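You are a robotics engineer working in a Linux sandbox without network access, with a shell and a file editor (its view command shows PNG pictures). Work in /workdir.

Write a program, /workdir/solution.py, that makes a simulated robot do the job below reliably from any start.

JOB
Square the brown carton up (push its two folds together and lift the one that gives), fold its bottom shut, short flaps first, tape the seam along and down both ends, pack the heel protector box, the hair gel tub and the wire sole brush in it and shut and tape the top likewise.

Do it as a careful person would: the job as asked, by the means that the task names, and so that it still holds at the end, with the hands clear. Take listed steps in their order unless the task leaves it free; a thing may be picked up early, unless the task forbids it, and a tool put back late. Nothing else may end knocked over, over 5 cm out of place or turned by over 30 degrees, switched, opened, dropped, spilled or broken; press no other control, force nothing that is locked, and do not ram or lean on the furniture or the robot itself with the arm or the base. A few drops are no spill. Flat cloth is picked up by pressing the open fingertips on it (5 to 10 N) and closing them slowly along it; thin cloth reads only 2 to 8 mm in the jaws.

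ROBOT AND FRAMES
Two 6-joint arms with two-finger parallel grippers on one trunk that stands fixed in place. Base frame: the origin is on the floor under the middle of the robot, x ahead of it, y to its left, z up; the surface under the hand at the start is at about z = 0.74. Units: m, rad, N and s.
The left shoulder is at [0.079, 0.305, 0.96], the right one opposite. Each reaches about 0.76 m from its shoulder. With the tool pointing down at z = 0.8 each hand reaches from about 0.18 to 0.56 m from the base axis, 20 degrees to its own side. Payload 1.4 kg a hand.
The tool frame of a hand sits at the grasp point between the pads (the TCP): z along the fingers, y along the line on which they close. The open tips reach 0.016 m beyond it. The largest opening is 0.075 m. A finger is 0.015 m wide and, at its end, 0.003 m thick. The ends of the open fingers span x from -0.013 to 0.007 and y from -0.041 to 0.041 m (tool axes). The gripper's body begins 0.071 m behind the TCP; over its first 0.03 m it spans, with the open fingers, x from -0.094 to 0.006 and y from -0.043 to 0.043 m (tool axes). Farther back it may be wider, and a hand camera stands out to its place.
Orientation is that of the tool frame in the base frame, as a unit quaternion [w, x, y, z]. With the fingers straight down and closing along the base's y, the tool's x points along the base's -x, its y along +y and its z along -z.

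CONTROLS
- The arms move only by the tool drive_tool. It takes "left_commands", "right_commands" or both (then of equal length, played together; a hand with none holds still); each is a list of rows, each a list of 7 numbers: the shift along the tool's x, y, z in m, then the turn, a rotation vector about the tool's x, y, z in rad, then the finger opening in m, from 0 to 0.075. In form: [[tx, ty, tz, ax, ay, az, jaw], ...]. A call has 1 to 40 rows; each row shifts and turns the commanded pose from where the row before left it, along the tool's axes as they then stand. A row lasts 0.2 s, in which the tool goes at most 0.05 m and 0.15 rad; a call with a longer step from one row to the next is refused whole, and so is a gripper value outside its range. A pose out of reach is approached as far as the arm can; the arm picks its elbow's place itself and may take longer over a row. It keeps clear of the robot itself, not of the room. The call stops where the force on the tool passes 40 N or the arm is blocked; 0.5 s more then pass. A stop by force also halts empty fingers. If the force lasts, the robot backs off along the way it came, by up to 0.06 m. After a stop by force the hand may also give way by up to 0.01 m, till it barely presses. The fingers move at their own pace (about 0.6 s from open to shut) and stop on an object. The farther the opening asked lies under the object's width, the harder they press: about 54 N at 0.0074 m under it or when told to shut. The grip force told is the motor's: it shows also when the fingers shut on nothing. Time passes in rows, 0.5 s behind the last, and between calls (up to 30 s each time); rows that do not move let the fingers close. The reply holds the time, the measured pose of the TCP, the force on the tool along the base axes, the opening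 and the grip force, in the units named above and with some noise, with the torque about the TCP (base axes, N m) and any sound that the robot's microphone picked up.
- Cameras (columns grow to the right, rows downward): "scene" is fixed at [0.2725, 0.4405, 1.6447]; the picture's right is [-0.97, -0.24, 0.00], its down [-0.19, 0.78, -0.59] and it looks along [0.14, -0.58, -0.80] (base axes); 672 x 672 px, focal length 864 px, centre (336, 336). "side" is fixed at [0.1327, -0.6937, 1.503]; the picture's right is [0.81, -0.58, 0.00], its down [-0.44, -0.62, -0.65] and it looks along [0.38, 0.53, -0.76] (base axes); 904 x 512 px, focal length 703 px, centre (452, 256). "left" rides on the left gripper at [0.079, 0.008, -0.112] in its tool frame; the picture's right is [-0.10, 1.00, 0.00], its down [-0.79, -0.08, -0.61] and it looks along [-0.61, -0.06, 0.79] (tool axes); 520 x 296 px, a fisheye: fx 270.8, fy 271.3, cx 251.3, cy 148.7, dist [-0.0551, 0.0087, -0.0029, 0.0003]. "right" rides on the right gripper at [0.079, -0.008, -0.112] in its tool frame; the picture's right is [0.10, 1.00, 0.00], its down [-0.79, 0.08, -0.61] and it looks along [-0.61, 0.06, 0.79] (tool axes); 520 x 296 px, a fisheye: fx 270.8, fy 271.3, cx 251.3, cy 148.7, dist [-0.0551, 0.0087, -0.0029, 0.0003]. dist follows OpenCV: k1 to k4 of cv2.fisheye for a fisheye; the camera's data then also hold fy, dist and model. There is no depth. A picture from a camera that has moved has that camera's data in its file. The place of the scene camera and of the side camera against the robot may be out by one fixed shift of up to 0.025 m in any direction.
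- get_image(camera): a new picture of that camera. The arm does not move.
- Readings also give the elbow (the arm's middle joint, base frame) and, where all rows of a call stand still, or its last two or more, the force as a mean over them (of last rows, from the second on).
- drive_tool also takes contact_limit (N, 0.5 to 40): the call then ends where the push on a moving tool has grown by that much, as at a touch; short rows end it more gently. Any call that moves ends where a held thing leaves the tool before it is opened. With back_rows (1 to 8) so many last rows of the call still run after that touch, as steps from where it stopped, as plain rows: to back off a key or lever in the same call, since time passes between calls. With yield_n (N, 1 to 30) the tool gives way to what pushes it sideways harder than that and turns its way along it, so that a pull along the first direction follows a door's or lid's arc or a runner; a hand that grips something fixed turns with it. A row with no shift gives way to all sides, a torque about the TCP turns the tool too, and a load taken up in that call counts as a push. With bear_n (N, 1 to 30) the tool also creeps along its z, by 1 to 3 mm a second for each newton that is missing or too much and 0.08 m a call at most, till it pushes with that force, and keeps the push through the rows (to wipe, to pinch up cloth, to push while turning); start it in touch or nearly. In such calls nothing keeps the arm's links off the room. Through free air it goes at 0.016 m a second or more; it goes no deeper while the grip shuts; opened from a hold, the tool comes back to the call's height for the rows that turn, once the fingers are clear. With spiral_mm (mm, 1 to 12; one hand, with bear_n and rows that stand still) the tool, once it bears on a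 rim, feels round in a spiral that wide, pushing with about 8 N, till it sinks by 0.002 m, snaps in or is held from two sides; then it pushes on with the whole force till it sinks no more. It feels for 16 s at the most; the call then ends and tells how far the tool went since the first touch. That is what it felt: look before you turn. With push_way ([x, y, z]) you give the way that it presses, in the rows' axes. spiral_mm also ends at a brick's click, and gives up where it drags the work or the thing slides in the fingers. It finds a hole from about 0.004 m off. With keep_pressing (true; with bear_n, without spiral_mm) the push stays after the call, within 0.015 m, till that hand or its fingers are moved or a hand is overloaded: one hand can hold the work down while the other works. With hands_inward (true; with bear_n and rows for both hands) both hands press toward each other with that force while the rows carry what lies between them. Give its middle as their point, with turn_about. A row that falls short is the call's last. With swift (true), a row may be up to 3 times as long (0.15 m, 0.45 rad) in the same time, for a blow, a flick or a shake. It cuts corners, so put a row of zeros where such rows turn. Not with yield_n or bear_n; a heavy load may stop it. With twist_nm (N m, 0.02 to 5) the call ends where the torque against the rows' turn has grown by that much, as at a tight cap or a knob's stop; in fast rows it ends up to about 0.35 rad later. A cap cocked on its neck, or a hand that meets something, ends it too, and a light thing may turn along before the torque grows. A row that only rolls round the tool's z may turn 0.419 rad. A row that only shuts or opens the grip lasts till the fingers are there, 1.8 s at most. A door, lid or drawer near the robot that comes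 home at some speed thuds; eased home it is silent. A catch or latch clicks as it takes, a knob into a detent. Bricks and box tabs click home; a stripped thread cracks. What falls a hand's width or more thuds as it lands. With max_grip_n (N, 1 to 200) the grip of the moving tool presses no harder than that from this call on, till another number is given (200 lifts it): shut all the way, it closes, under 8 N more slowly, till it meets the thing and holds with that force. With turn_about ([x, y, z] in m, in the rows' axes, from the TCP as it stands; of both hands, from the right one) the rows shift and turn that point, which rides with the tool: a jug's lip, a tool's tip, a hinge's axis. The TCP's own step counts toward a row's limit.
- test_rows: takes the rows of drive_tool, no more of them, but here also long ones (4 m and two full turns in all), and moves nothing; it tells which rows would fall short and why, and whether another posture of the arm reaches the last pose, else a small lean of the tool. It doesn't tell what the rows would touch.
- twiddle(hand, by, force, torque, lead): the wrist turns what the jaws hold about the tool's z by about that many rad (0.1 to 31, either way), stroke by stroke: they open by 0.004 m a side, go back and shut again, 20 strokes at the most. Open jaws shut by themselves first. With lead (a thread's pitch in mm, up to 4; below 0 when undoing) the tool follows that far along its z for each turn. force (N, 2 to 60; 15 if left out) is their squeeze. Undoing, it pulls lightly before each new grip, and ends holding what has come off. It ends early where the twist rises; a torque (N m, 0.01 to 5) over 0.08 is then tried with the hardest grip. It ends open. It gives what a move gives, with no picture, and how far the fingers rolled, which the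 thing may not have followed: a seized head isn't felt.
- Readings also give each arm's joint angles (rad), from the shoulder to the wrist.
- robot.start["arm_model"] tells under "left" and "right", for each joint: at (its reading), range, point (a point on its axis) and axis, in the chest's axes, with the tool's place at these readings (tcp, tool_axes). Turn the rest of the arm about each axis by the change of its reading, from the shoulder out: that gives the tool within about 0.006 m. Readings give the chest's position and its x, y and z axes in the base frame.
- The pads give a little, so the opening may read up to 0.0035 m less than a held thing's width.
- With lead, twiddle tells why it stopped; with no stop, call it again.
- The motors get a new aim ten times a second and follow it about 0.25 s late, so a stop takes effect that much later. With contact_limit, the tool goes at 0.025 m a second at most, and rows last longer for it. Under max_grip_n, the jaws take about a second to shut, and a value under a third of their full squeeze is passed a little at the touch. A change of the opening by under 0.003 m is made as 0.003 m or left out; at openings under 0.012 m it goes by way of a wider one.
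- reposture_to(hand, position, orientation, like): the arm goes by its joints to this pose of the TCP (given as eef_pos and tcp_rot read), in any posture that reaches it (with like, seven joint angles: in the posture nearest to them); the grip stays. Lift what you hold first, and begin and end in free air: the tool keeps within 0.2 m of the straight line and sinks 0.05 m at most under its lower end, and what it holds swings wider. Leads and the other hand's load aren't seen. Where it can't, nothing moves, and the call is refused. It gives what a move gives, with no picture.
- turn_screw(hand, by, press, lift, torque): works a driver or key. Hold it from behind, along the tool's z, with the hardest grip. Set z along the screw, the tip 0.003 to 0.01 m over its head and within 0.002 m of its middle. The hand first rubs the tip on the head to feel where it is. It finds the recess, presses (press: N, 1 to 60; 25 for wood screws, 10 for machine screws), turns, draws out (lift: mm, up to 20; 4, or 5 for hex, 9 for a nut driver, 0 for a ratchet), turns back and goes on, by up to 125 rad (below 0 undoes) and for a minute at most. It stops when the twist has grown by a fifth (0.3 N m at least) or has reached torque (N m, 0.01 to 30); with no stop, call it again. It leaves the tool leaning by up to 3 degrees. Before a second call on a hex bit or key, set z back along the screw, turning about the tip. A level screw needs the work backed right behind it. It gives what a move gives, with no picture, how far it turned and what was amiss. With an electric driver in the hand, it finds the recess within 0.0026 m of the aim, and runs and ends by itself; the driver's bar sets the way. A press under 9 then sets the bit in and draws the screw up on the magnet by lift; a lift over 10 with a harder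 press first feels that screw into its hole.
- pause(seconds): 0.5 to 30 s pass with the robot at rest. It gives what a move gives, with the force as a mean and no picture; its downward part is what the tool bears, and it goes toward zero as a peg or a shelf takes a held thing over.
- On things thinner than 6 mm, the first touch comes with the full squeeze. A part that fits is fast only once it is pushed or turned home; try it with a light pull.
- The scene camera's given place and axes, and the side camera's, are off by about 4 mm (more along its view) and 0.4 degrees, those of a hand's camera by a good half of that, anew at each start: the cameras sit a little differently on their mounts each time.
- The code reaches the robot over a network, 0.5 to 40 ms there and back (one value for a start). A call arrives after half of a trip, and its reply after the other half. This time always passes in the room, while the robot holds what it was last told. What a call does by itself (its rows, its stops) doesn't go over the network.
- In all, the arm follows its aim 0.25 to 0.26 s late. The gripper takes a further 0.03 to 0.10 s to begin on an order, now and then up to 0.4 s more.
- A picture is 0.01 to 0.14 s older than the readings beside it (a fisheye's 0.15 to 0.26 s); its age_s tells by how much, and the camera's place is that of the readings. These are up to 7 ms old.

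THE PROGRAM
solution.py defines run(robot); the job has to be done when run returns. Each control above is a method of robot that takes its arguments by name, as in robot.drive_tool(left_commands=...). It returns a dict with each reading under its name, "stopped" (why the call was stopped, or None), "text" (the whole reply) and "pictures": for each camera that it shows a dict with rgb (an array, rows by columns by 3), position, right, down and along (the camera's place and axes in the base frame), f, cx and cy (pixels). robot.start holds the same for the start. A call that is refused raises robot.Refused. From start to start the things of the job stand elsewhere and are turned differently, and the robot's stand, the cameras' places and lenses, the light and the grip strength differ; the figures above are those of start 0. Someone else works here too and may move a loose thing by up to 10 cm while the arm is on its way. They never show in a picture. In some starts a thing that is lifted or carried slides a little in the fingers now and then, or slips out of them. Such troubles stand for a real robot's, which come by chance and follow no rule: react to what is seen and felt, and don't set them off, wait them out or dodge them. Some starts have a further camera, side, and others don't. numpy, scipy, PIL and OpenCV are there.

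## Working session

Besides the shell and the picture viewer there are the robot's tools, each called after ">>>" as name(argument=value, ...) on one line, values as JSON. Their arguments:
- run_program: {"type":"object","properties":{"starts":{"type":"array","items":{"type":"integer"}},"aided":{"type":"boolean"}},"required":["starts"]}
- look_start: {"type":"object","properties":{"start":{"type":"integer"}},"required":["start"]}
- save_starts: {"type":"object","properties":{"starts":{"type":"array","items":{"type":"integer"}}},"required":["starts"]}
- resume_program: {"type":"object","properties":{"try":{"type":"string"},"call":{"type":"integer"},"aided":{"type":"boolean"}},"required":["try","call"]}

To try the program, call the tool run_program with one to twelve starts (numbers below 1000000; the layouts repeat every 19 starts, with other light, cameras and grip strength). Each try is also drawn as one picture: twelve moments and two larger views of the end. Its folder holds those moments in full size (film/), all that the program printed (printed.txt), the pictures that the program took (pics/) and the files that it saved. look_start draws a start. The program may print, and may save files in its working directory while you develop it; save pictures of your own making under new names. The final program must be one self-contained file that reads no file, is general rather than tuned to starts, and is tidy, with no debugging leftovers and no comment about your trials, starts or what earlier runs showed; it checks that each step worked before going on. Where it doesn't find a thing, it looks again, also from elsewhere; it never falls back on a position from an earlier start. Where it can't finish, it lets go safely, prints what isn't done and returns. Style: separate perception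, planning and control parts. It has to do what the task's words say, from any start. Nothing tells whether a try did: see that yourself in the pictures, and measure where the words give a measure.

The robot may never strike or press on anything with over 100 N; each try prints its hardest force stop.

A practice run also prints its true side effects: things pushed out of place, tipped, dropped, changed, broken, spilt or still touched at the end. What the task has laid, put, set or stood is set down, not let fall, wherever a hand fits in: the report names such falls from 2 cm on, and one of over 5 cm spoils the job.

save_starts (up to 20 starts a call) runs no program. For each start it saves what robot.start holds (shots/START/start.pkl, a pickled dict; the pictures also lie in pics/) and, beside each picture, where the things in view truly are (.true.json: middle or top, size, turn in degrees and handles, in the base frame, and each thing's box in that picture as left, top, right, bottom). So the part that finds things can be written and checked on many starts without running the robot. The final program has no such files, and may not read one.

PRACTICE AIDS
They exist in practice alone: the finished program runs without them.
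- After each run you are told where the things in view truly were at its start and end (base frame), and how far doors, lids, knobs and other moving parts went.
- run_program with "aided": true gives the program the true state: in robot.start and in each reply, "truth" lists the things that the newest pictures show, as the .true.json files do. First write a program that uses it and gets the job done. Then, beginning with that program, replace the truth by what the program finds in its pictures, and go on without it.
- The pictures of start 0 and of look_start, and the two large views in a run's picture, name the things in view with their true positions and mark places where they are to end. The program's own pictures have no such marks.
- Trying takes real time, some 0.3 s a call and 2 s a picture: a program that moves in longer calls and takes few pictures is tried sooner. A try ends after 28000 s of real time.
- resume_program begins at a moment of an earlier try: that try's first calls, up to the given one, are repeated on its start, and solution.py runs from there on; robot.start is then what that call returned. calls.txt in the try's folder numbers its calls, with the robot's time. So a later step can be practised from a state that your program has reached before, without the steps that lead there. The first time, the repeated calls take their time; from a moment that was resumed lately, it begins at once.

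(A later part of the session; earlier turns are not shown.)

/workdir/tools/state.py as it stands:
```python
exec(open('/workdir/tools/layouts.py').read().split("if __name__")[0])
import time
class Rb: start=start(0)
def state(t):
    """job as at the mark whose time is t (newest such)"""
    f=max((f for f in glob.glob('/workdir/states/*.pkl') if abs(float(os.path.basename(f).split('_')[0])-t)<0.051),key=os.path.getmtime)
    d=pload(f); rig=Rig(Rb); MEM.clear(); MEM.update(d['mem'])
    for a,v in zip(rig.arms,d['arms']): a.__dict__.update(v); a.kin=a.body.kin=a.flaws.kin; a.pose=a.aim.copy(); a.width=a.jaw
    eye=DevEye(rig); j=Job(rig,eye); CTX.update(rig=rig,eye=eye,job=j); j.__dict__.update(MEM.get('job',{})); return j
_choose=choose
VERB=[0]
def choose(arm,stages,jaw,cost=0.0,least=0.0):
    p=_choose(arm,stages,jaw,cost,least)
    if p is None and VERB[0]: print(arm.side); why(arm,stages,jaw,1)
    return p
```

View /workdir/runs/100_start25/film.png

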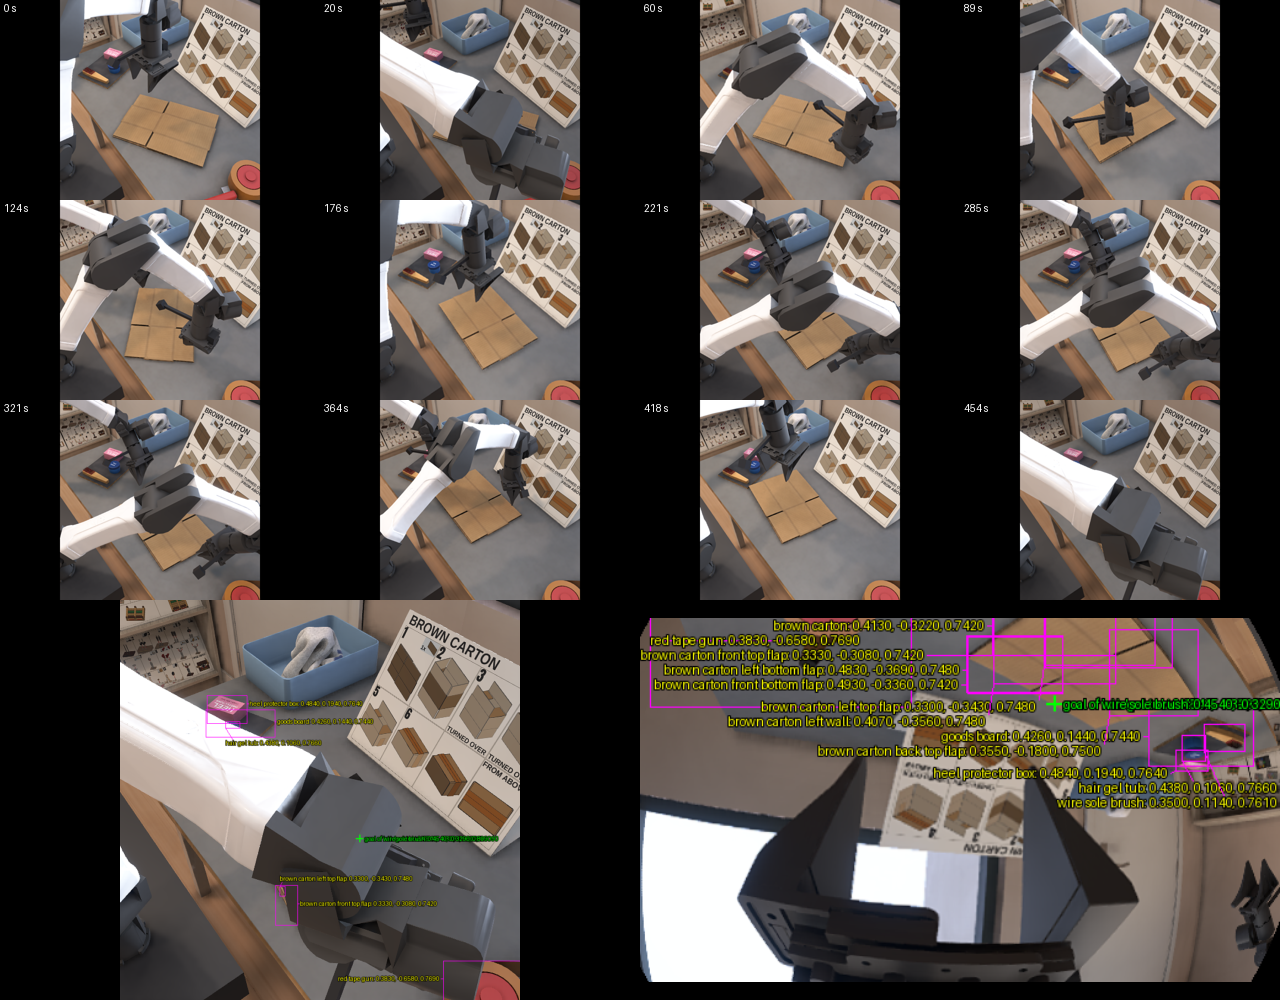

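```bash
cd /workdir && cat src/b1_things.py src/b2_sight.py
```

```text
TABLE = 0.74
RIGHT, FAR, LEFT, NEAR = range(4)
SPRUNG = 38 * DEG  # where a long flap rests once it has been folded
FULL_GRIP = 200
PLAIN, CARD, TAPE, RED, PINK, BLUE, WOOD, BRISTLE, SLATE = range(9)  # paints


class Block:
    """A box, or the upright drum inside of it."""

    def __init__(self, frame, size, paint=PLAIN, drum=False):
        self.frame, self.half, self.paint, self.drum = frame, np.asarray(size, float) / 2, paint, drum

    def moved(self, motion):
        return Block(motion @ self.frame, 2 * self.half, self.paint, self.drum)


class Thing:
    """A rigid thing at a place. Its kind has painted parts and, round these, a hull of plain blocks."""

    def __init__(self, kind, frame):
        self.kind, self.frame = kind, frame

    def moved(self, frame):
        return Thing(self.kind, frame)

    def nudged(self, change):
        return self.moved(nudged(self.frame, change))

    def blocks(self):
        return [part.moved(self.frame) for part in self.kind.parts]

    def hull(self):
        return [part.moved(self.frame) for part in self.kind.hull]


TABLE_TOP = Block(pose((0.73, 0, TABLE - 0.05)), (1.0, 2.4, 0.1))
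BACKGROUND = Block(pose((0.95, 0, TABLE)), (0.4, 2.4, 0.54))  # the back of the table is left to the other things on it
TRUNK = [Block(pose((-0.115, 0, 0.58)), (0.6, 1.0, 0.6)), Block(pose((-0.1, 0, 1.2)), (0.2, 0.08, 1.0))]


class Carton:
    """The carton: origin in its middle, x along the long walls, z from the bottom to the top.

    Sides 0 to 3 face +x, +y, -x and -y. The ends are -1 (bottom) and 1 (top). The skew is how far the short walls
    are from square, a flap's angle counts inward from the plane of its wall, and taped lists the ends that are so.
    """

    LENGTH, WIDTH, CARD, FLAP = 0.2, 0.13, 0.0036, 0.066
    HINGE = (0.0443, 0.0482)  # from the middle to the flaps of a short and of a long wall

    def __init__(self, frame, skew=0.0, flaps=None, taped=()):
        self.frame, self.skew, self.taped = frame, skew, tuple(taped)
        self.flaps = {end: np.zeros(4) if flaps is None else np.array(flaps[end], float) for end in (-1, 1)}

    def moved(self, frame):
        return Carton(frame, self.skew, self.flaps, self.taped)

    def nudged(self, change):
        """The carton with its near wall moved by six numbers, its skew changed by the next and its flaps by the rest."""
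        other = Carton(np.eye(4), self.skew + change[6], {-1: self.flaps[-1] + change[7:11], 1: self.flaps[1] + change[11:]}, self.taped)
        return other.moved(nudged(self.wall(NEAR), change) @ inverse(other.wall(NEAR)))

    def folded(self, angles):
        """The same carton with some of the flaps at its +z end, by side, at other angles."""
        other = self.moved(self.frame)
        for side, angle in angles.items():
            other.flaps[1][side] = angle
        return other

    def sheared(self, frame, skew):
        """The same carton at another place and, unless tape keeps it square, at another skew."""
        return Carton(frame, self.skew if self.taped else skew, self.flaps, self.taped)

    def with_tape(self):
        """The same carton with its +z end shut and taped."""
        return Carton(self.frame, self.skew, {**self.flaps, 1: [90 * DEG] * 4}, {*self.taped, 1})

    def without_tape(self):
        """The same carton with the long flaps of its +z end sprung up."""
        return Carton(self.frame, self.skew, self.flaps, set(self.taped) - {1}).folded(dict.fromkeys((NEAR, FAR), SPRUNG))

    def way_of_tape(self):
        """Frames on the seam of the +z end and down both end walls: x along the tape, z outward."""
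        top, end = self.HINGE[1] + self.CARD, self.LENGTH / 2 + self.CARD
        return [self.frame @ pose((x, 0, top)) for x in (-0.078, 0, 0.078)] + [
            self.frame @ pose((end * sign, 0, top - 0.026), rot(Y * sign * 90 * DEG)) for sign in (-1, 1)]

    @classmethod
    def lying(cls, x, y, yaw, skew=0.0):
        """The carton on its near wall, whose middle is at x and y, with the +z end to the right of its x."""
        turn = rot(Z * yaw) @ rot(X * math.pi / 2)
        middle = vec(math.sin(skew), math.cos(skew), 0) * cls.WIDTH / 2 + Y * cls.CARD
        return cls(pose(vec(x, y, TABLE) + turn @ middle, turn), skew)

    def standing(self, x, y, yaw):
        """The same carton stood on its -z end."""
        return self.moved(pose((x, y, TABLE + self.HINGE[1] + (self.CARD if -1 in self.taped else self.FLAP)), rot(Z * yaw)))

    @property
    def shut(self):
        """Whether all flaps of the +z end are down."""
        return self.flaps[1].min() > 72 * DEG

    @property
    def height(self):
        """How far its lowest corner is over the table, leaving out the flaps of a carton that is about to lie on a wall."""
        bearing = [panel for (_, end), panel in self.panels().items() if abs(self.frame[2, 2]) > 0.2 or not end]
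        return min(panel.frame[2, 3] - np.abs(panel.frame[2, :3]) @ panel.half for panel in bearing) - TABLE

    def holds(self, point):
        return bool((np.abs(apply(inverse(self.frame), point)) < (self.LENGTH / 2, self.WIDTH / 2, self.HINGE[1] + 0.01)).all())

    def settled(self):
        """The same carton at rest on the table, on the wall or the end that faces down."""
        down = min([self.wall(side)[:3, 1] for side in range(4)] + [self.frame[:3, 2], -self.frame[:3, 2]], key=lambda way: way[2])
        level = self.moved(turn_about(self.frame[:3, 3], np.cross(down, -Z) / np.sinc(math.acos(min(1.0, -down[2])) / math.pi)) @ self.frame)
        return level.moved(shifted(level.frame, -Z * level.height))

    def ways_to_rest(self):
        """The carton on each of its faces and, unless an end is taped, also lying less square."""
        ways = [self.moved(pose(self.frame[:3, 3], rot(turn * 90 * DEG))).settled() for turn in (0 * X, X, 2 * X, -X, Y, -Y)]
        if not self.taped:
            ways += [Carton.lying(*self.frame[:2, 3], 0, skew * DEG) for skew in (30, 60, 88)]
        return ways

    @property
    def upright(self):
        return abs(self.frame[2, 2]) > 0.7

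    @property
    def flat(self):
        return self.skew > 75 * DEG

    def flipped(self):
        """The same carton with the names of its two ends exchanged."""
        flaps = {end: self.flaps[-end][[RIGHT, NEAR, LEFT, FAR]] for end in (-1, 1)}
        return Carton(self.frame @ pose(R=rot(X * math.pi)), -self.skew, flaps, [-end for end in self.taped])

    def reversed(self):
        """The same carton with the names of its opposite sides exchanged."""
        return Carton(self.frame @ pose(R=rot(Z * math.pi)), self.skew, {end: np.roll(self.flaps[end], 2) for end in (-1, 1)}, self.taped)

    def on_near_wall(self):
        """The same lying carton with its sides so named that it lies on the near one. An open sleeve leans toward its +x."""
        carton = self.flipped() if self.skew < 0 and not self.taped else self
        return carton.reversed() if carton.frame[2, 1] < 0 else carton

    def facing(self, yaw):
        """The same standing carton with its sides so named that its x is nearest to a yaw."""
        return self.reversed() if math.cos(yaw_of(self.frame) - yaw) < 0 else self

    @property
    def foot(self):
        """Of a lying carton: x, y and yaw of the wall that it lies on."""
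        return (*self.wall(NEAR)[:2, 3], yaw_of(self.frame))

    def span(self, side):
        return self.LENGTH if side % 2 else self.WIDTH

    def wall(self, side, end=1):
        """A wall's frame: origin in the middle of its inner face, y outward, z toward that end."""
        sin, cos = math.sin(self.skew), math.cos(self.skew)
        sign = 1 if side < 2 else -1
        x, y, out_x, out_y = sign * (vec(sin * self.WIDTH / 2, cos * self.WIDTH / 2, 0, 1) if side % 2 else vec(self.LENGTH / 2, 0, cos, -sin))
        return self.frame @ vec([end * out_y, out_x, 0, x], [-end * out_x, out_y, 0, y], [0, 0, end, 0], [0, 0, 0, 1])

    def flap(self, side, end, angle=None):
        """A flap's frame: origin in the middle of its hinge, y outward, z toward its free edge."""
        angle = self.flaps[end][side] if angle is None else angle
        sin, cos = math.sin(angle), math.cos(angle)
        return self.wall(side, end) @ vec([1, 0, 0, 0], [0, cos, -sin, 0], [0, sin, cos, self.HINGE[side % 2]], [0, 0, 0, 1])

    def panels(self):
        """The walls (side, 0) and the flaps (side, end) as blocks."""
        out = {}
        for side in range(4):
            out[side, 0] = Block(self.wall(side) @ pose(Y * self.CARD / 2),
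                                 (self.span(side), self.CARD, 2 * self.HINGE[side % 2]), CARD)
            for end in (-1, 1):
                out[side, end] = Block(self.flap(side, end) @ pose((0, self.CARD / 2, self.FLAP / 2)),
                                       (self.span(side) - 0.005, self.CARD, self.FLAP), CARD)
        return out

    def blocks(self):
        """The panels, and over each taped seam a patch of card that hides it."""
        return [*self.panels().values(), *(Block(self.frame @ pose(Z * end * (self.HINGE[1] + self.CARD)), (self.LENGTH, 0.07, 0.002), CARD)
                                           for end in self.taped)]


class Gun:
    """The tape gun as it lies on its side: origin in its middle, x to its nose, z up. It tapes toward its -y."""

    name, level, fallen = "gun", TABLE + 0.029, False
    jaw, girth, squeeze, weight, heavy_at = 0.075, 0.022, FULL_GRIP, 3.6, vec(0.015, 0, 0)
    ROLLER, RADIUS = vec(0.1415, -0.0505, 0), 0.012
    balls = np.array([(x, -0.0177, 0, 0.015) for x in (-0.145, -0.12, -0.095, -0.07)]
                     + [(0.034 + 0.032 * math.cos(a), 0.008 + 0.032 * math.sin(a), 0, 0.029) for a in np.arange(8) * math.pi / 4]
                     + [(0.1, -0.035, 0, 0.028), (0.135, -0.045, 0, 0.026), (-0.02, -0.01, -0.007, 0.022)])
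    parts = [Block(pose((-0.0905, -0.0177, 0)), (0.127, 0.022, 0.032), RED), Block(pose(ROLLER), (0.023, 0.023, 0.05), PLAIN, True),
             Block(pose((0.034, 0.008, 0)), (0.11, 0.11, 0.048), TAPE, True), Block(pose((0.034, 0.008, 0.001)), (0.076, 0.076, 0.048), RED, True),
             Block(pose((0.105, -0.0075, 0), rot(Z * -65 * DEG)), (0.09, 0.001, 0.048), TAPE)]
    hull = [Block(pose((-0.09, -0.0177, -0.007)), (0.13, 0.024, 0.044)), Block(pose((0.034, 0.008, 0)), (0.11, 0.11, 0.058)),
            Block(pose((0.11, -0.035, 0)), (0.09, 0.056, 0.058))]
    # The hand can take it in the first ways where it lies, but can tape with it only in the last.
    CARRYING = np.array([pose((-0.062, -0.0177, 0), hand(0, pitch * DEG)) for pitch in (-16, -8, 0, 10, 20, 30)])
    TAPING = pose([(-0.048, -0.0177, -0.002)], rot(-Y * 15 * DEG) @ hand(math.pi))


class Board:
    """What the goods lie on."""

    name, level, fallen = "board", TABLE, False
    parts = hull = [Block(pose(Z * 0.004), (0.17, 0.22, 0.008), SLATE)]


class Good:
    """A thing to be packed: origin in the middle of its underside, x along its length.

    The fingertips take it at grip. In the carton they set it down at slot, with the hand leaning so far to the near side.
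    """

    level, squeeze, weight, heavy_at = TABLE + 0.004, 12, 0.5, vec(0, 0, 0.01)

    def __init__(self, name, size, grip, slot, lean, parts, fallen=False):
        self.name, self.size, self.grip, self.slot, self.lean = name, vec(*size), vec(*grip), vec(*slot), lean
        self.parts, self.hull, self.fallen = parts, [Block(pose(Z * size[2] / 2), size)], fallen
        ways = 24 if math.isclose(size[0], size[1]) else 2
        self.alike = pose(R=rot(np.outer(np.arange(ways) * 2 * math.pi / ways, Z)))  # turns that leave its outline the same
        self.girth, self.jaw = size[1], min(0.075, size[1] + 0.026)
        reach = (size[0] - size[1]) / 2
        self.balls = np.array([(x, 0, size[2] / 2, 0.6 * max(size[1:])) for x in np.linspace(-reach, reach, 5)])

    def rolled(self, degrees):
        """The same good after a fall, in which it has rolled about its length. Where it is taller, it is gripped farther from its middle."""
        turn = rot(X * degrees * DEG)
        size = np.abs(turn) @ self.size
        motion = pose(Z * size[2] / 2, turn) @ pose(-Z * self.size[2] / 2)
        grip = self.grip * (size[2] / self.size[2], 1, 1)
        return Good(self.name, size, grip, self.slot, self.lean, [part.moved(motion) for part in self.parts], True)


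# Nothing tall may lie at the left end of the carton, where a flap is bent far in.
BOX = Good("heel protector box", (0.075, 0.05, 0.032), (0.012, 0, 0.018), (-0.028, -0.017), -1 * DEG,
           [Block(pose(Z * 0.016), (0.075, 0.05, 0.032), PINK)])
TUB = Good("hair gel tub", (0.054, 0.054, 0.037), (0, 0, 0.022), (0.062, -0.017), -2 * DEG,
           [Block(pose(Z * 0.0305), (0.054, 0.054, 0.012), BLUE, True), Block(pose(Z * 0.0125), (0.047, 0.047, 0.025), BLUE, True)])
BRUSH = Good("wire sole brush", (0.14, 0.03, 0.026), (0.02, 0, 0.003), (0.035, 0.037), 18 * DEG,
             [Block(pose((0.033, 0, 0.007)), (0.074, 0.029, 0.014), WOOD), Block(pose((0.04, 0, 0.015)), (0.052, 0.025, 0.01), BRISTLE),
              *(Block(pose((-0.036, 0.0045 * s, 0.007), rot(Z * 5.5 * DEG * s)), (0.067, 0.0135, 0.014), WOOD) for s in (1, -1))])
GOODS = (BOX, TUB, BRUSH)
FALLEN = {good.name: [good.rolled(degrees) for degrees in ways] for good, ways in zip(GOODS, ((0, 90), (0, 90, 180), (0, 90, 180, 270)))}


class Scenery:
    """Painted blocks and drums, ready to have rays cast at them."""

    CORNERS = np.array([(x, y, z) for x in (-1, 1) for y in (-1, 1) for z in (-1, 1)], float)
    EDGES = CORNERS[[(i, i + k) for k in (1, 2, 4) for i in range(8) if not i & k]]

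    def __init__(self, blocks):
        self.frames = np.array([b.frame for b in blocks])
        self.halves = np.array([b.half for b in blocks])
        self.drums = np.array([b.drum for b in blocks])
        self.paints = np.array([b.paint for b in blocks])
        self.back = inverse(self.frames)[:, :3] / self.halves[:, :, None]

    def cast(self, origin, rays):
        """For each ray: how far it goes, the block that it meets (or -1), and the axis of the face that it enters by."""
        o = self.back @ np.append(origin, 1)
        d = (rays @ self.back[:, :, :3].reshape(-1, 3).T).reshape(len(rays), len(o), 3) + 1e-9
        near, far = -o / d - 1 / np.abs(d), -o / d + 1 / np.abs(d)
        od, dd = o[self.drums, :2], d[:, self.drums, :2]
        square = (dd * dd).sum(-1)
        middle = -(od * dd).sum(-1) / square
        spread = middle * middle - ((od * od).sum(-1) - 1) / square
        spread = np.where(spread > 0, np.sqrt(np.abs(spread)), -1)
        near[:, self.drums, :2], far[:, self.drums, :2] = (middle - spread)[..., None], (middle + spread)[..., None]
        enter = np.maximum(np.maximum(near[..., 0], near[..., 1]), near[..., 2])
        leave = np.minimum(np.minimum(far[..., 0], far[..., 1]), far[..., 2])
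        enter = np.where((enter < leave) & (enter > 0), enter, 9.0)
        rows, which = np.arange(len(rays)), enter.argmin(1)
        return enter[rows, which], np.where(enter[rows, which] < 9, which, -1), near[rows, which].argmax(1)

    def faces(self, origin, rays):
        """For each ray: the paint (or -1), the normal and the point of the face that it meets. Cut edges of card are plain."""
        depth, which, axis = self.cast(origin, rays)
        points = origin + rays * depth[:, None]
        hit = (self.back[which] @ np.column_stack([points, np.ones(len(rays))])[:, :, None])[..., 0]
        normal = hit * np.where((self.drums[which] & (axis < 2))[:, None], (1, 1, 0), np.eye(3)[axis])
        normal = (self.frames[which, :3, :3] @ unit(normal + 1e-9)[:, :, None])[..., 0]
        cut = np.where(np.eye(3)[axis] > 0, 1, self.halves[which]).min(1) < 0.0045
        return np.where(which < 0, -1, np.where(cut, PLAIN, self.paints[which])), normal, points

    def edges(self, view, spacing):
        """Points so many pixels apart along all edges: their blocks, their places in these, and the ways they run."""
        ends, owners = [], []
        for i, drum in enumerate(self.drums):
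            lines = self.EDGES
            if drum:
                eye = self.back[i] @ np.append(view.place, 1)
                side = math.atan2(eye[1], eye[0]) + math.acos(min(1.0, 1 / math.hypot(*eye[:2]))) * vec(1, -1)
                ring = np.arange(25) * math.pi / 12
                rims = [np.column_stack([1.005 * np.cos(ring), 1.005 * np.sin(ring), np.full(25, z)]) for z in (-1, 1)]
                lines = np.concatenate([np.stack([rim[:-1], rim[1:]], 1) for rim in rims]
                                       + [[[(math.cos(a), math.sin(a), z) for z in (-1, 1)] for a in side]])
            ends.append(lines * self.halves[i])
            owners.append(np.full(len(lines), i))
        ends, owners = np.concatenate(ends), np.concatenate(owners)
        pixels = view.project(apply(self.frames[owners], ends))
        length = np.minimum(np.linalg.norm(pixels[:, 1] - pixels[:, 0], axis=1), 500)
        counts = np.floor(length / spacing + (np.arange(len(length)) * 0.618) % 1).astype(int)
        line = np.repeat(np.arange(len(counts)), counts)
        share = (np.arange(len(line)) - (np.cumsum(counts) - counts)[line] + 0.5) / counts[line]
        ways = ends[line, 1] - ends[line, 0]
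        return owners[line], ends[line, 0] + share[:, None] * ways, unit(ways)


# For each paint: its hue, and the saturations between which it comes to be that paint.
PAINTS = np.array([(0, -9, -8), (-55, 0.08, 0.2), (-59, 0.25, 0.5), (0, 0.3, 0.55), (18, 0.08, 0.22), (130, 0.2, 0.42),
                   (-58, 0.12, 0.28), (-10, 0.15, 0.4), (0, -9, -8)]) * (DEG, 1, 1)


def likeness(rgb, paint):
    """From 0 to 1: how well colours go with a paint."""
    logs = np.log(rgb + 8.0)
    a, b = logs[..., 0] - logs[..., 1] - 0.03, logs[..., 2] - logs[..., 1] + 0.02
    hue, low, high = np.moveaxis(PAINTS[paint], -1, 0)
    along, across = a * np.cos(hue) + b * np.sin(hue), b * np.cos(hue) - a * np.sin(hue)
    like = np.clip((along - low) / (high - low), 0, 1) * np.exp(-0.5 * (across / (0.06 + 0.17 * np.abs(along))) ** 2)
    return np.where(paint == PLAIN, 0.7, np.where(paint == SLATE, np.exp(-0.5 * (a * a + b * b) / 0.15 ** 2), like))


class Trace:
    """Points on the edges that a view should show, each with the edges that its picture does show nearby.

    These lie at offsets (pixels) across the expected edge, and their weights tell how well they go with the paints.
    """

    SPACING, KEPT = 6, 4

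    def __init__(self, view, scenery, reach):
        owners, local, ways = scenery.edges(view, self.SPACING)
        points = apply(scenery.frames[owners], local[:, None])[:, 0]
        ways = (scenery.frames[owners, :3, :3] @ ways[:, :, None])[..., 0]
        keep = view.shows(points)
        owners, points, ways = owners[keep], points[keep], ways[keep]
        keep = scenery.cast(view.place, unit(points - view.place))[0] > np.linalg.norm(points - view.place, axis=1) - 0.0015
        owners, points, ways = owners[keep], points[keep], ways[keep]
        pixels = view.project(points)
        slopes = np.stack([view.project(points + 1e-4 * axis) - pixels for axis in np.eye(3)], -1) / 1e-4
        along = unit((slopes @ ways[:, :, None])[..., 0] + 1e-9)
        across = along[:, ::-1] * (1, -1)
        (paint_a, normal_a, a), (paint_b, normal_b, b) = (scenery.faces(view.place, view.rays(pixels + 1.1 * s * across)) for s in (-1, 1))
        stepped = ((normal_a * normal_b).sum(1) < 0.93) | (np.abs(((a - b) * normal_a).sum(1)) > 0.002)
        keep = (paint_a != paint_b) | (paint_a >= 0) & stepped
        self.owners, self.points, self.pixels, self.across = owners[keep], points[keep], pixels[keep], across[keep]
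        self.slopes = (across[keep, None] @ slopes[keep])[:, 0]  # pixels across the edge for each metre that a point moves
        self.offsets, self.weights = self._search(view, along[keep], paint_a[keep, None], paint_b[keep, None], reach)

    def _search(self, view, along, paint_a, paint_b, reach):
        if not len(along):
            return np.zeros((2, 0, self.KEPT))
        steps = np.arange(-reach - 3, reach + 4)
        line = self.pixels[:, None] + steps[:, None] * self.across[:, None]
        colours = sum(view.colours(line + k * along[:, None]) for k in (-1.5, 0, 1.5)) / 3
        change = np.linalg.norm(colours[:, 2:] - colours[:, :-2], axis=-1)
        before, here, after = change[:, 1:-3], change[:, 2:-2], change[:, 3:-1]
        a, b = (colours[:, :-6] + colours[:, 1:-5]) / 2, (colours[:, 6:] + colours[:, 5:-1]) / 2
        contrast = (here / (colours[:, 3:-3].mean(-1) + 30)) ** 2
        weights = contrast / (contrast + 0.09 ** 2) * ((here >= before) & (here > after)) * view.clear(line[:, 3:-3])
        likes = []
        for colour, paint, other in ((a, paint_a, paint_b), (b, paint_b, paint_a)):
            like = likeness(colour, np.where(paint >= 0, paint, np.maximum(other, 0)))
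            likes.append(np.where(paint >= 0, 0.05 + 0.95 * like, np.where(np.isin(other, (PLAIN, SLATE)), 1, 1 - 0.7 * like)))
        shade = 0.8 * ((paint_a == CARD) & (paint_b == CARD))  # behind an edge of the carton it may be too dark for any colour
        weights *= np.maximum(*likes) * np.maximum(np.minimum(*likes), shade)
        darker = np.sign(b.sum(-1) - a.sum(-1)) * ((paint_a == SLATE) * 1 - (paint_b == SLATE))
        weights *= np.where((darker < 0) & (np.minimum(paint_a, paint_b) < 0), 0.1, 1)
        offsets = steps[3:-3] + np.clip(0.5 * (after - before) / np.maximum(2 * here - before - after, 1e-6), -0.5, 0.5)
        best = np.argsort(-weights * np.exp(-0.3 * (offsets / reach) ** 2), 1)[:, :self.KEPT]
        return np.take_along_axis(offsets, best, 1), np.take_along_axis(weights, best, 1)
```

```bash
cd /workdir && cat src/b3_belief.py src/b4_eye.py; cat tools/replay.py
```

```text
class Flaws:
    """How far an arm and its camera truly are from what its motors read.

    The numbers are the offsets of the six joints, the error of the fingertips in a middling posture, the tilt of the
    whole arm, how much two wrist joints sag for each N m, and a shift and a turn of the camera on the hand.
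    """

    EXPECTED = np.concatenate([vec(-0.4, 0.3, 0, 0, 0, 0) * DEG, (0, 0, 0), (0, -0.015), (0.009, 0.017), np.zeros(6)])
    SPREAD = np.concatenate([vec(0.5, 0.7, 0.6, 3.5, 2.5, 2.8) * DEG, [0.003] * 3, (0.006, 0.01), (0.003, 0.005), [0.002] * 3, [0.005] * 3])

    def __init__(self, nominal, numbers=EXPECTED, middling=None):
        if middling is None:
            q = nominal.joints(pose((0.4, nominal.base[1], 0.85), hand()))
            middling = q, nominal.forward(q)[:3, 3], nominal.burden(q)
        self.nominal, self.numbers, self.middling = nominal, numbers, middling
        offsets, error, tilt, sag, camera = np.split(numbers, (6, 9, 11, 13))
        self.sag, self.camera = vec(0, 0.001, 0.0005, *sag, 0), nudged(np.eye(4), camera)
        q, place, burden = middling
        stand = pose(R=rot((*tilt, 0)))
        self.kin = nominal.mended(shifted(stand, place + error - (stand @ nominal.forward(q + offsets + self.sag * burden))[:3, 3]), offsets)

    def nudged(self, change):
        return Flaws(self.nominal, self.numbers + change, self.middling)

    def true(self, T, q, burden):
        """Where a frame on the hand truly is, if it is read at T in a stance: the joints' angles and their burden."""
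        return self.kin.forward(q + self.sag * burden) @ inverse(self.nominal.forward(q)) @ T


class Belief:
    """The best guess at each camera and each thing, by name, and one covariance for all of their numbers."""

    def __init__(self):
        self.guesses, self.spans, self.covariance = {}, {}, np.zeros((0, 0))

    def without(self, name):
        other = Belief()
        for key, guess in self.guesses.items():
            if key != name:
                other.guesses[key] = guess
                first = sum(map(len, other.spans.values()))
                other.spans[key] = first + np.arange(len(self.spans[key]))
        kept = np.concatenate([self.spans[key] for key in other.spans] + [np.zeros(0, int)])
        other.covariance = self.covariance[np.ix_(kept, kept)]
        return other

    def with_(self, name, guess, spread):
        """The belief with a fresh guess, whose numbers may be off by about so much."""
        other = self.without(name)
        other.guesses[name], other.spans[name] = guess, len(other.covariance) + np.arange(len(spread))
        other.covariance = linalg.block_diag(other.covariance, np.diag(np.square(spread)))
        return other

    def loosened(self, name, spread):
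        other = self.without(None)
        other.covariance[other.spans[name], other.spans[name]] += np.square(spread)
        return other

    def nudged(self, change):
        other = copy.copy(self)
        other.guesses = {name: guess.nudged(change[self.spans[name]]) for name, guess in self.guesses.items()}
        return other

    def pinned(self, name, number, change, doubt):
        """The belief once it is known, but for a doubt, by how much one number has to change."""
        column = self.covariance[:, self.spans[name][number]]
        gain = column / (column[self.spans[name][number]] + doubt ** 2)
        other = self.nudged(gain * change)
        other.covariance = self.covariance - np.outer(gain, column)
        return other

    def spread(self, name):
        return np.sqrt(np.diag(self.covariance)[self.spans[name]])

    def things(self):
        return {name: guess for name, guess in self.guesses.items() if name not in CAMERAS}


SIDES = ("left", "right")
CAMERAS = ("scene", "side", *SIDES)


def camera_pose(guess, view):
    return guess.frame if view.stance is None else guess.true(view.told, *view.stance) @ guess.camera


def frames_of(thing):
    return np.array([block.frame for block in thing.blocks()])


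def twists(frames, guess, count):
    """For each of the frames of a guess, six rows: how it shifts and turns about the origin with each of its numbers."""
    moves = np.stack([frames(guess.nudged(1e-5 * step)) for step in np.eye(count)], -3) @ inverse(frames(guess))[..., None, :, :]
    return np.swapaxes(moves[..., (0, 1, 2, 2, 0, 1), (3, 3, 3, 1, 2, 0)], -1, -2) / 1e-5


class Fit:
    """A belief, changed so that the edges of its things fall on the edges in some views.

    Each view gets six more numbers for the play of its camera. The change to start from may be given.
    """

    PLAY = vec(*[0.0003] * 3, *[0.0005] * 3), vec(*[0.0012] * 3, *[0.0035] * 3)  # of a fixed camera and of one on a hand

    def __init__(self, prior, views, reaches=(24, 10, 5), change=None):
        self.prior, self.views, count = prior, views, len(prior.covariance)
        plays = [np.diag(self.PLAY[view.stance is not None] ** 2) for view in views]
        root = np.linalg.cholesky(linalg.block_diag(prior.covariance, *plays) + 1e-14 * np.eye(count + 6 * len(views)))
        self.change, self.owners, self.names = np.zeros(len(root)) if change is None else change, [], []
        surprise, information, self.found = self.change, np.eye(len(root)), np.zeros(0)
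        for reach in reaches if prior.things() else ():
            slopes, offsets, weights = self._trace(reach)
            surprise, information, self.found = self._solve(slopes @ root, offsets, weights, np.linalg.solve(root, self.change), reach)
            self.change = root @ surprise
        self.belief = self.place_cameras()
        self.belief.covariance = root[:count] @ np.linalg.solve(information, root[:count].T)
        self.score = (self.found - 0.25).sum() - 0.5 * surprise @ surprise

    def place_cameras(self):
        belief = self.prior.nudged(self.change)
        for view, play in zip(self.views, self.change[len(belief.covariance):].reshape(-1, 6)):
            view.pose = nudged(camera_pose(belief.guesses[view.name], view), play)
        return belief

    def _trace(self, reach):
        """All edge points: their pixels for each number, and the offsets and weights of the edges near them."""
        belief = self.place_cameras()
        blocks, self.names, moves = [], [], []
        for name, thing in belief.things().items():
            own = thing.blocks()
            blocks += own
            self.names += [name] * len(own)
            moves.append(np.zeros((len(own), 6, len(self.change))))
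            moves[-1][..., belief.spans[name]] = twists(frames_of, thing, len(belief.spans[name]))
        scenery, moves, slopes = Scenery(blocks), np.concatenate(moves), []
        self.traces = [Trace(view, scenery, reach) for view in self.views]
        for i, (view, trace) in enumerate(zip(self.views, self.traces)):
            span, camera = belief.spans[view.name], np.zeros(moves.shape[1:])
            camera[:, span] = twists(lambda guess: camera_pose(guess, view), belief.guesses[view.name], len(span))
            camera[:, len(belief.covariance) + 6 * i + np.arange(6)] = twists(lambda thing: thing.frame, Thing(None, view.pose), 6)
            slopes.append((np.hstack([trace.slopes, np.cross(trace.points, trace.slopes)])[:, None] @ (moves - camera)[trace.owners])[:, 0])
        self.owners = np.concatenate([trace.owners for trace in self.traces])
        return np.vstack(slopes), np.vstack([t.offsets for t in self.traces]), np.vstack([t.weights for t in self.traces])

    @staticmethod
    def _solve(slopes, offsets, weights, surprise, reach):
        """Draw each point to the edges near it, first to all within its doubt and at last only to the nearest."""
        offsets = offsets + (slopes @ surprise)[:, None]
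        doubt = np.minimum((slopes * slopes).sum(1), (0.6 * reach) ** 2)
        for _ in range(round(2.5 * math.log2(reach))):
            near = weights * np.exp(-0.5 * (offsets - (slopes @ surprise)[:, None]) ** 2 / (0.64 + doubt[:, None]))
            total = near.sum(1) + 1e-12
            pulls = slopes.T * (total / (total + 0.08) / (4 + 0.5 * doubt))
            information = pulls @ slopes + np.eye(len(surprise))
            surprise = np.linalg.solve(information, pulls @ ((near * offsets).sum(1) / total))
            doubt = doubt / 2
        found = (weights * np.exp(-0.5 * (offsets - (slopes @ surprise)[:, None]) ** 2 / 1.44)).sum(1)
        return surprise, information, np.minimum(found, 1)

    def support(self, name, blocks=slice(None)):
        """How well the pictures show a thing's edges (0 to 1), and at how many points they should."""
        found = self.found[np.isin(self.owners, np.flatnonzero(np.array(self.names) == name)[blocks])]
        return found.sum() / max(len(found), 1), len(found)


CELL = 0.004
GROUND = np.stack(np.meshgrid(np.arange(0.08, 0.84, CELL), np.arange(-0.9, 0.64, CELL), indexing="ij"), -1)


def likely_places(thing, views, others, count, near=None):
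    """The thing moved to the places on its level where its paints are seen best, apart from those of the other blocks."""
    scenery = Scenery(thing.blocks())
    corners = apply(scenery.frames, Scenery.CORNERS * scenery.halves[:, None]).reshape(-1, 3)
    middle = vec(*thing.frame[:2, 3], (corners[:, 2].min() + corners[:, 2].max()) / 2)
    steps = CELL * np.arange(-1, 1.001, 1 / math.ceil(np.linalg.norm((corners - middle)[:, :2], axis=1).max() / CELL + 6))
    steps *= (len(steps) - 1) / 2
    plan = np.stack(np.meshgrid(steps, steps, [-8.0], indexing="ij"), -1).reshape(-1, 3)
    scenery.back *= (scenery.halves / (scenery.halves + CELL / 2))[:, :, None]
    which = scenery.cast(middle + 8 * Z, unit(plan))[1].reshape(len(steps), -1)
    body = ndimage.binary_fill_holes(which >= 0)
    paints = np.where(body, scenery.paints[np.maximum(which, 0)], -1)
    ring = ndimage.binary_dilation(body, iterations=5) & ~ndimage.binary_dilation(body)
    patterns = {paint: np.float32((paints == paint) / body.sum() - 0.7 * (paints == paint).sum() / body.sum() * ring / ring.sum())
                for paint in np.unique(paints[paints > PLAIN])}

    region = np.ones(GROUND.shape[:2], bool) if near is None else np.linalg.norm(GROUND - near[0], axis=-1) < near[1] + steps[-1]
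    points = np.column_stack([GROUND[region], np.full(region.sum(), middle[2])])
    evidence, seen = dict.fromkeys(patterns, 0.0), 0.3
    for view in views:
        shown = view.shows(points)
        if others:
            sight = points[shown] - view.place
            shown[shown] = Scenery(others).cast(view.place, unit(sight))[0] > np.linalg.norm(sight, axis=1) + 0.004
        pixels, visible = np.zeros(GROUND.shape), np.zeros(region.shape)
        pixels[region], visible[region] = view.project(points), shown
        colours, seen = view.colours(pixels), seen + visible
        for paint in patterns:
            like = likeness(colours, paint)
            if paint == SLATE and (like * visible).max() > 0.5:
                bright = colours.sum(-1)
                like = like * np.clip(4 - 4 * bright / np.median(bright[like * visible > 0.5]), 0, 1)
            evidence[paint] += visible * (like - 0.35)

    yaws, centre = np.arange(0, 360, 8), ((len(steps) - 1) / 2,) * 2
    scores = np.array([sum(cv2.filter2D(np.float32(evidence[paint] / seen), -1, cv2.warpAffine(
        pattern, cv2.getRotationMatrix2D(centre, float(yaw), 1), pattern.shape), borderType=cv2.BORDER_CONSTANT)
        for paint, pattern in patterns.items()) for yaw in yaws])
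    if near is not None:
        scores[:, np.linalg.norm(GROUND - near[0], axis=-1) > near[1]] = -1
    places = []
    while len(places) < count and scores.max() > 0.08:
        k, i, j = np.unravel_index(scores.argmax(), scores.shape)
        places.append(thing.moved(shifted(turn_about(middle, Z * yaws[k] * DEG) @ thing.frame, (*(GROUND[i, j] - middle[:2]), 0))))
        places[-1].rating = scores.max()
        scores[np.abs(wrap((yaws - yaws[k]) * DEG)) < 0.6, max(i - 8, 0):i + 9, max(j - 8, 0):j + 9] = -1
    return places


def spread_of(thing, shift, turn):
    """By how much the numbers of a thing at rest may be off, if its place is known so well."""
    if not isinstance(thing, Carton):
        return vec(shift, shift, *((0.006, 0.1, 0.1) if thing.kind.fallen else (0.003, 0.01, 0.01)), turn)
    if thing.flat:
        return vec(shift, shift, 0.0005, 0.003, 0.003, turn, *[0.01] * 9)
    loose = {-1: 0.03 if thing.upright else 0.1, 1: 0.08 if thing.shut else 0.12}
    flaps = np.repeat([0.002 if end in thing.taped else loose[end] for end in (-1, 1)], 4)
    return vec(shift, shift, 0.0015, 0.015, 0.015, turn, 0.03 if thing.taped else 0.12, *flaps)


class Eye:
    """Looks, and keeps a belief about the things on the table and about the robot's own flaws."""

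    NAMES = ("carton", *(kind.name for kind in (Gun, *GOODS, Board)))
    ENOUGH, FAIR = 25, 0.36  # a thing is seen with so many points of its edges in view, and so much support for them

    def __init__(self, rig):
        self.rig, self.belief, self.fit, self.last_seen = rig, Belief(), None, None
        self.kinds = {kind.name: [kind] for kind in (Gun, *GOODS, Board)}  # the ways in which each thing may lie
        self.hints = {}  # where to look first for the things that are forgotten
        for arm in rig.arms:
            self.belief = self.belief.with_(arm.side, arm.flaws, Flaws.SPREAD)
        self.fixed = [name for name in rig.robot.start["pictures"] if name not in SIDES]
        for name in self.fixed:
            camera = Thing(None, View(rig.robot.start["pictures"][name], name).told)
            self.belief = self.belief.with_(name, camera, [0.012] * 3 + [0.007] * 3)

    @property
    def carton(self):
        return self.belief.guesses.get("carton")

    @property
    def board(self):
        """The board as a block; far below the table while it is not found."""
        return self.belief.guesses.get("board", Thing(Board, pose())).hull()[0]

    def knows(self, name):
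        return name in self.belief.guesses

    def frame(self, name):
        return self.belief.guesses[name].frame

    def kind(self, name):
        return self.belief.guesses[name].kind

    def whereabouts(self, name):
        """Where a thing is, or else where it was last; None if it has never been seen."""
        return self.frame(name)[:3, 3] if self.knows(name) else self.hints.get(name)

    def packed(self, name):
        return self.knows(name) and self.knows("carton") and self.carton.upright and self.carton.holds(self.frame(name)[:3, 3])

    def blocks(self, but=()):
        """All that stands on the table besides the carton, as plain blocks."""
        return [BACKGROUND] + [block for name, thing in self.belief.things().items() if name not in ("carton", *but) and not self.packed(name)
                               for block in thing.hull()]

    def expect(self, carton):
        self.belief = self.belief.with_("carton", carton, spread_of(carton, 0.015, 0.12))

    def forget(self, name):
        """Forget a thing that is taken or gone; returns where it lay."""
        frame, self.belief = self.frame(name), self.belief.without(name)
        self.hints[name] = frame[:3, 3]
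        return frame

    def set_down(self, kind, frame):
        """Expect a thing that has left a hand to lie level, right under that place."""
        thing = Thing(kind, pose((*frame[:2, 3], kind.level), rot(Z * yaw_of(frame))))
        self.belief = self.belief.with_(kind.name, thing, spread_of(thing, 0.008, 0.1))

    def drop(self, name, point):
        """Note that a thing has fallen from near a point, and may lie in any way."""
        self.kinds[name], self.hints[name] = FALLEN.get(name, self.kinds[name]), vec(*point[:2], TABLE)

    def see_held(self, kind, arm, hold):
        """The frame of a held thing in the hand's, as the pictures show it; None if they do not."""
        self.belief = self.belief.with_(kind.name, Thing(kind, arm.pose @ hold), [0.005] * 3 + [0.06] * 3)
        self.look(held=kind.name)
        frame = self.forget(kind.name)
        return inverse(arm.pose) @ frame if self.seen(kind.name) else None

    def glimpse(self, name):
        """Whether at least the paint of a good is seen inside of the open carton; it is then taken to lie there."""
        shape = Thing(self.kinds[name][0], pose(Z * (TABLE + 0.02)))
        for place in likely_places(shape, self.fit.views, self.carton.blocks(), 1, (self.carton.frame[:2, 3], 0.08)):
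            self.belief = self.belief.with_(name, place, spread_of(place, 0.015, 0.12))
        return self.packed(name)

    def seen(self, name, fit=None):
        support, count = (fit or self.fit).support(name)
        return count >= self.ENOUGH and support >= self.FAIR

    def lost(self, name, fit=None):
        support, count = (fit or self.fit).support(name)
        return count >= self.ENOUGH and support < self.FAIR

    def tint(self, frame):
        """How much deeper in colour the carton is at a frame's origin than to either side of it; None if no picture shows that."""
        points = apply(frame, np.array([(x, y, 0) for y in (-0.052, 0.052, -0.006, 0.006) for x in (-0.008, 0, 0.008)]))
        scenery, tints = Scenery([block for thing in self.belief.things().values() for block in thing.blocks()]), []
        for view in self.fit.views:
            sight = points - view.place
            shown = view.shows(points) & (scenery.cast(view.place, unit(sight))[0] > np.linalg.norm(sight, axis=1) - 0.006)
            shown = shown.reshape(4, 3).all(1)
            if shown[:2].any() and shown[2:].all() and unit(sight[-1]) @ frame[:3, 2] < -0.25:
                logs = np.log(view.colours(view.project(points.reshape(4, 3, 3))) + 8).mean(1)
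                tint = logs[:, 0] - logs[:, 2]
                tints.append(tint[2:].min() - tint[:2][shown[:2]].min())
        return max(tints, default=None)

    def look(self, hands=SIDES, sought=(), held=None):
        """Take pictures, follow up all that they show and search them for the things sought."""
        self.rig.rest()
        self.digest([self._view(name, held is None) for name in (*self.fixed, *hands)], sought, held)
        for arm in self.rig.arms:
            arm.calibrate(self.belief.guesses[arm.side])

    def _view(self, name, cargo_hides):
        own = next((arm for arm in self.rig.arms if arm.side == name), None)
        view = View(self.rig.robot.get_image(camera=name)["pictures"][name], name, own and own.stance)
        for arm in self.rig.arms:
            balls = arm.body.balls(arm.q, arm.body.hand(arm.width))[:9 if arm is own else None] + (0, 0, 0, 0.008)
            view.balls = np.vstack([view.balls, balls, placed(arm.pose, arm.cargo if cargo_hides else [])])
        if own:
            view.mask_hand(own.reading, own.width)
        return view

    def digest(self, views, sought=(), held=None):
        prior = self.belief
        for name in prior.things():
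            prior = prior.loosened(name, np.pad((0.002, 0.002, 0, 0, 0, 0.015), (0, len(prior.spans[name]) - 6)))
        fit = self._first_fit(prior, views)
        for name, thing in prior.things().items():
            if name == "carton":
                fit = self._follow_carton(fit, thing)
            elif name != held and (self.lost(name, fit) or thing.kind.fallen and not self.packed(name) and 0 < fit.support(name)[0] < 0.6):
                fit = self._seek(fit, name, self._shapes(name) if thing.kind.fallen else [thing], (thing.frame[:2, 3], 0.14))
        for name in sought:
            goods = [fit.belief.guesses[good.name].frame[:2, 3] for good in GOODS if good.name in fit.belief.guesses]
            if name not in prior.guesses and (name != "board" or goods):
                fit = self._seek(fit, name, self._shapes(name), (np.mean(goods, 0), 0.12) if name == "board" else None)
        self.belief, self.fit = fit.belief, fit
        if self.seen("carton"):
            self.last_seen = self.carton
        for name in self.belief.things():
            if name not in ("carton", held) and not self.packed(name) and not self.kind(name).fallen:
                self._put_on_support(name)

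    def _shapes(self, name):
        """A thing that is sought, in each of the ways in which it may lie."""
        if name == "carton":
            return [Carton.lying(0.4, 0, 0, 88 * DEG)]
        return [Thing(kind, pose((0.4, 0, kind.level))) for kind in self.kinds[name]]

    @staticmethod
    def _first_fit(prior, views):
        """The fit of what is known; where a wrist's offsets are still in doubt, the best of several."""
        doubtful = [number for view in views if view.stance for number in prior.spans[view.name][3:6]
                    if prior.covariance[number, number] > (1.5 * DEG) ** 2]
        if not doubtful:
            return Fit(prior, views)
        steps = np.eye(len(prior.covariance) + 6 * len(views))[doubtful] * 4 * DEG
        return max((Fit(prior, views, (40, 20, 10, 5), step) for step in (0 * steps[0], *steps, *-steps)), key=lambda fit: fit.score)

    def _follow_carton(self, fit, expected):
        """The fit with the carton as expected, or else as it was before, or else in any way in which it may have fallen."""
        fit = self._try_flaps(fit)
        for shapes, distance in (([expected, self.last_seen or expected], 0.12), (expected.ways_to_rest(), 0.25)):
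            support, count = fit.support("carton")
            if support > (0.4 if expected.shut else 0.48) or count < self.ENOUGH:
                break
            found = self._seek(fit, "carton", shapes, (expected.frame[:2, 3], distance))
            fit = fit if found is fit else self._try_flaps(found)
        return fit

    def _seek(self, fit, name, shapes, near=None):
        """The fit with a thing put where it is seen best, in one of the ways in which it may lie."""
        others = [block for key, thing in fit.belief.things().items() if key not in (name, "board") for block in thing.blocks()]
        fit.place_cameras()
        places = [place for shape in shapes for place in likely_places(shape, fit.views, others, 4, near)]
        known, change, tries = fit.prior.without(name), np.delete(fit.change, fit.prior.spans.get(name, [])), []
        for place in places:
            spread = spread_of(place, 0.015, 0.12)
            tries.append(Fit(known.with_(name, place, spread), fit.views, (16, 8, 5), np.insert(change, len(known.covariance), 0 * spread)))
        DBG2('seek', name, [(round(p.rating, 2), round(t.score), np.round(t.support(name), 2).tolist()) for p, t in zip(places, tries)], round(fit.score))
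        return max([fit] + [attempt for attempt in tries if self.seen(name, attempt)], key=lambda attempt: attempt.score)

    def _try_flaps(self, fit):
        """The fit with other angles for those flaps at the carton's open end whose edges are not found.

        Beside a long flap that is folded, a short one is either trapped under it or upright. A flap that is down shows less well.
        """
        for side in (NEAR, FAR, LEFT, RIGHT):
            carton = fit.prior.guesses["carton"]
            if carton.flat or 1 in carton.taped or fit.support("carton", [3 * side + 2])[0] > 0.5:
                continue
            covered = side in (LEFT, RIGHT) and fit.belief.guesses["carton"].flaps[1][[NEAR, FAR]].max() > 25 * DEG
            change, tries = fit.change.copy(), []
            change[fit.prior.spans["carton"][11 + side]] = 0
            for angle in (5, 85) if covered else range(-21, 100, 13):
                prior = fit.prior.loosened("carton", 0.1 * np.eye(15)[11 + side])
                prior.guesses["carton"] = carton.folded({side: angle * DEG})
                tries.append(Fit(prior, fit.views, (6,), change))
            best = max(tries, key=lambda attempt: attempt.score)
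            best = Fit(best.prior, fit.views, (8, 5), best.change)
            DBG2('flap', side, round(fit.belief.guesses["carton"].flaps[1][side] / DEG), np.round(fit.support("carton", [3 * side + 2]), 2), '>', round(best.belief.guesses["carton"].flaps[1][side] / DEG), np.round(best.support("carton", [3 * side + 2]), 2), round(best.score - fit.score))
            angle = best.belief.guesses["carton"].flaps[1][side] / DEG
            if best.score > fit.score + 10 and angle < 105 and best.support("carton", [3 * side + 2])[0] > np.interp(angle, (50, 75), (0.53, 0.38)):
                fit = best
        return fit

    def _put_on_support(self, name):
        """Use that a thing lies level, on the table or on the board."""
        frame, board = self.frame(name), self.board
        inside = (board.half - np.abs(apply(inverse(board.frame), frame[:3, 3])))[:2].min() if self.knows("board") else 0
        level = self.kind(name).level if name in ("gun", "board") else TABLE + 2 * board.half[2] * (inside > 0)
        if name in ("gun", "board") or abs(inside) > 0.01:
            for number, change in zip((2, 3, 4), (level - frame[2, 3], frame[1, 2], -frame[0, 2])):
                self.belief = self.belief.pinned(name, number, change, 0.001 if number == 2 else 0.005)
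"""offline replay of recorded looks: python3 tools/replay.py RUN [chain] [t ...]"""
exec(open('/workdir/tools/state.py').read())
import sys
def sights(run):
    out=[]
    with open(f'/workdir/runs/{run}/sights.pkl','rb') as f:
        while True:
            try: out.append(_U(f).load())
            except EOFError: return out
            for n,g in out[-1]['prior'].guesses.items():
                if isinstance(g,Thing) and not hasattr(g,'kind'): g.kind={k.name:k for k in (Gun,*GOODS,Board)}.get(n)
def views_of(d,cams=CAMERAS):
    out=[]
    for v in d['views']:
        if v.name in cams: w=copy.copy(v); w.rgb=np.float32(cv2.imdecode(v.rgb,1)); w.free=cv2.imdecode(v.free,0); out.append(w)
    return out
def redo(d,cams=CAMERAS,prior=None):
    eye=Eye.__new__(Eye); eye.belief=prior or d['prior']; eye.last_seen=d.get('last_seen'); eye.hints={}; eye.kinds=dict(d.get('kinds') or {k.name:[k] for k in (Gun,*GOODS,Board)}); eye.digest(views_of(d,cams),d['sought'],d['held']); return eye
def show(fit,k=1.0,cams=CAMERAS,only=None):
    ims=[]; fit.place_cameras()
    S=Scenery([b for t in fit.belief.things().values() for b in t.blocks()])
    for v in fit.views:
        if v.name not in cams: continue
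        t=Trace(v,S,4); f=(t.weights*np.exp(-0.5*t.offsets**2/1.44)).sum(1)
        im=cv2.resize(np.clip(v.rgb[:,:,::-1],0,255).astype(np.uint8),None,fx=k,fy=k,interpolation=cv2.INTER_CUBIC)
        for q,g in zip(t.pixels,f): cv2.circle(im,tuple(np.int32((q+.5)*k*16)),14,(0,255,0) if g>0.25 else (0,0,255),-1,cv2.LINE_AA,4)
        px=t.pixels if only is None else t.pixels[np.array(fit.names)[t.owners]==only]
        if (v.stance is None or only) and len(px):
            lo=np.maximum(px.min(0)*k-25,0).astype(int); hi=(px.max(0)*k+25).astype(int); im=im[lo[1]:hi[1],lo[0]:hi[0]]
        if len(px): ims.append(im)
    return ims
def tile(ims,f='/workdir/tmp/a.png',width=1500):
    rows=[[]]
    for im in ims:
        if sum(i.shape[1] for i in rows[-1])+im.shape[1]>width: rows.append([])
        rows[-1].append(im)
    rows=[np.hstack([np.pad(i,((0,max(j.shape[0] for j in r)-i.shape[0]),(0,0),(0,0))) for i in r]) for r in rows if r]
    w=max(r.shape[1] for r in rows); cv2.imwrite(f,np.vstack([np.pad(r,((0,0),(0,w-r.shape[1]),(0,0))) for r in rows]))
if __name__=='__main__':
    L=sights(sys.argv[1]); ts=[float(a) for a in sys.argv[2:] if a[0].isdigit()]; cams=[c for c in CAMERAS if '-'+c not in sys.argv]; V2[0]='-v' in sys.argv; ims=[]
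    for d in L:
        if ts and min(abs(d['t']-t) for t in ts)>0.6: continue
        t0=time.time(); eye=redo(d,cams); print(f"{d['t']:.0f}",d['step'][1 if d['step'][0] in('inspect','glance') else 0],errors(eye,d['truth'],bool(ts)),f'{time.time()-t0:.1f}s')
        if ts: ims+=show(eye.fit,1.5 if '-c' in sys.argv else 1,only='carton' if '-c' in sys.argv else None)
    if ims: tile(ims)
```

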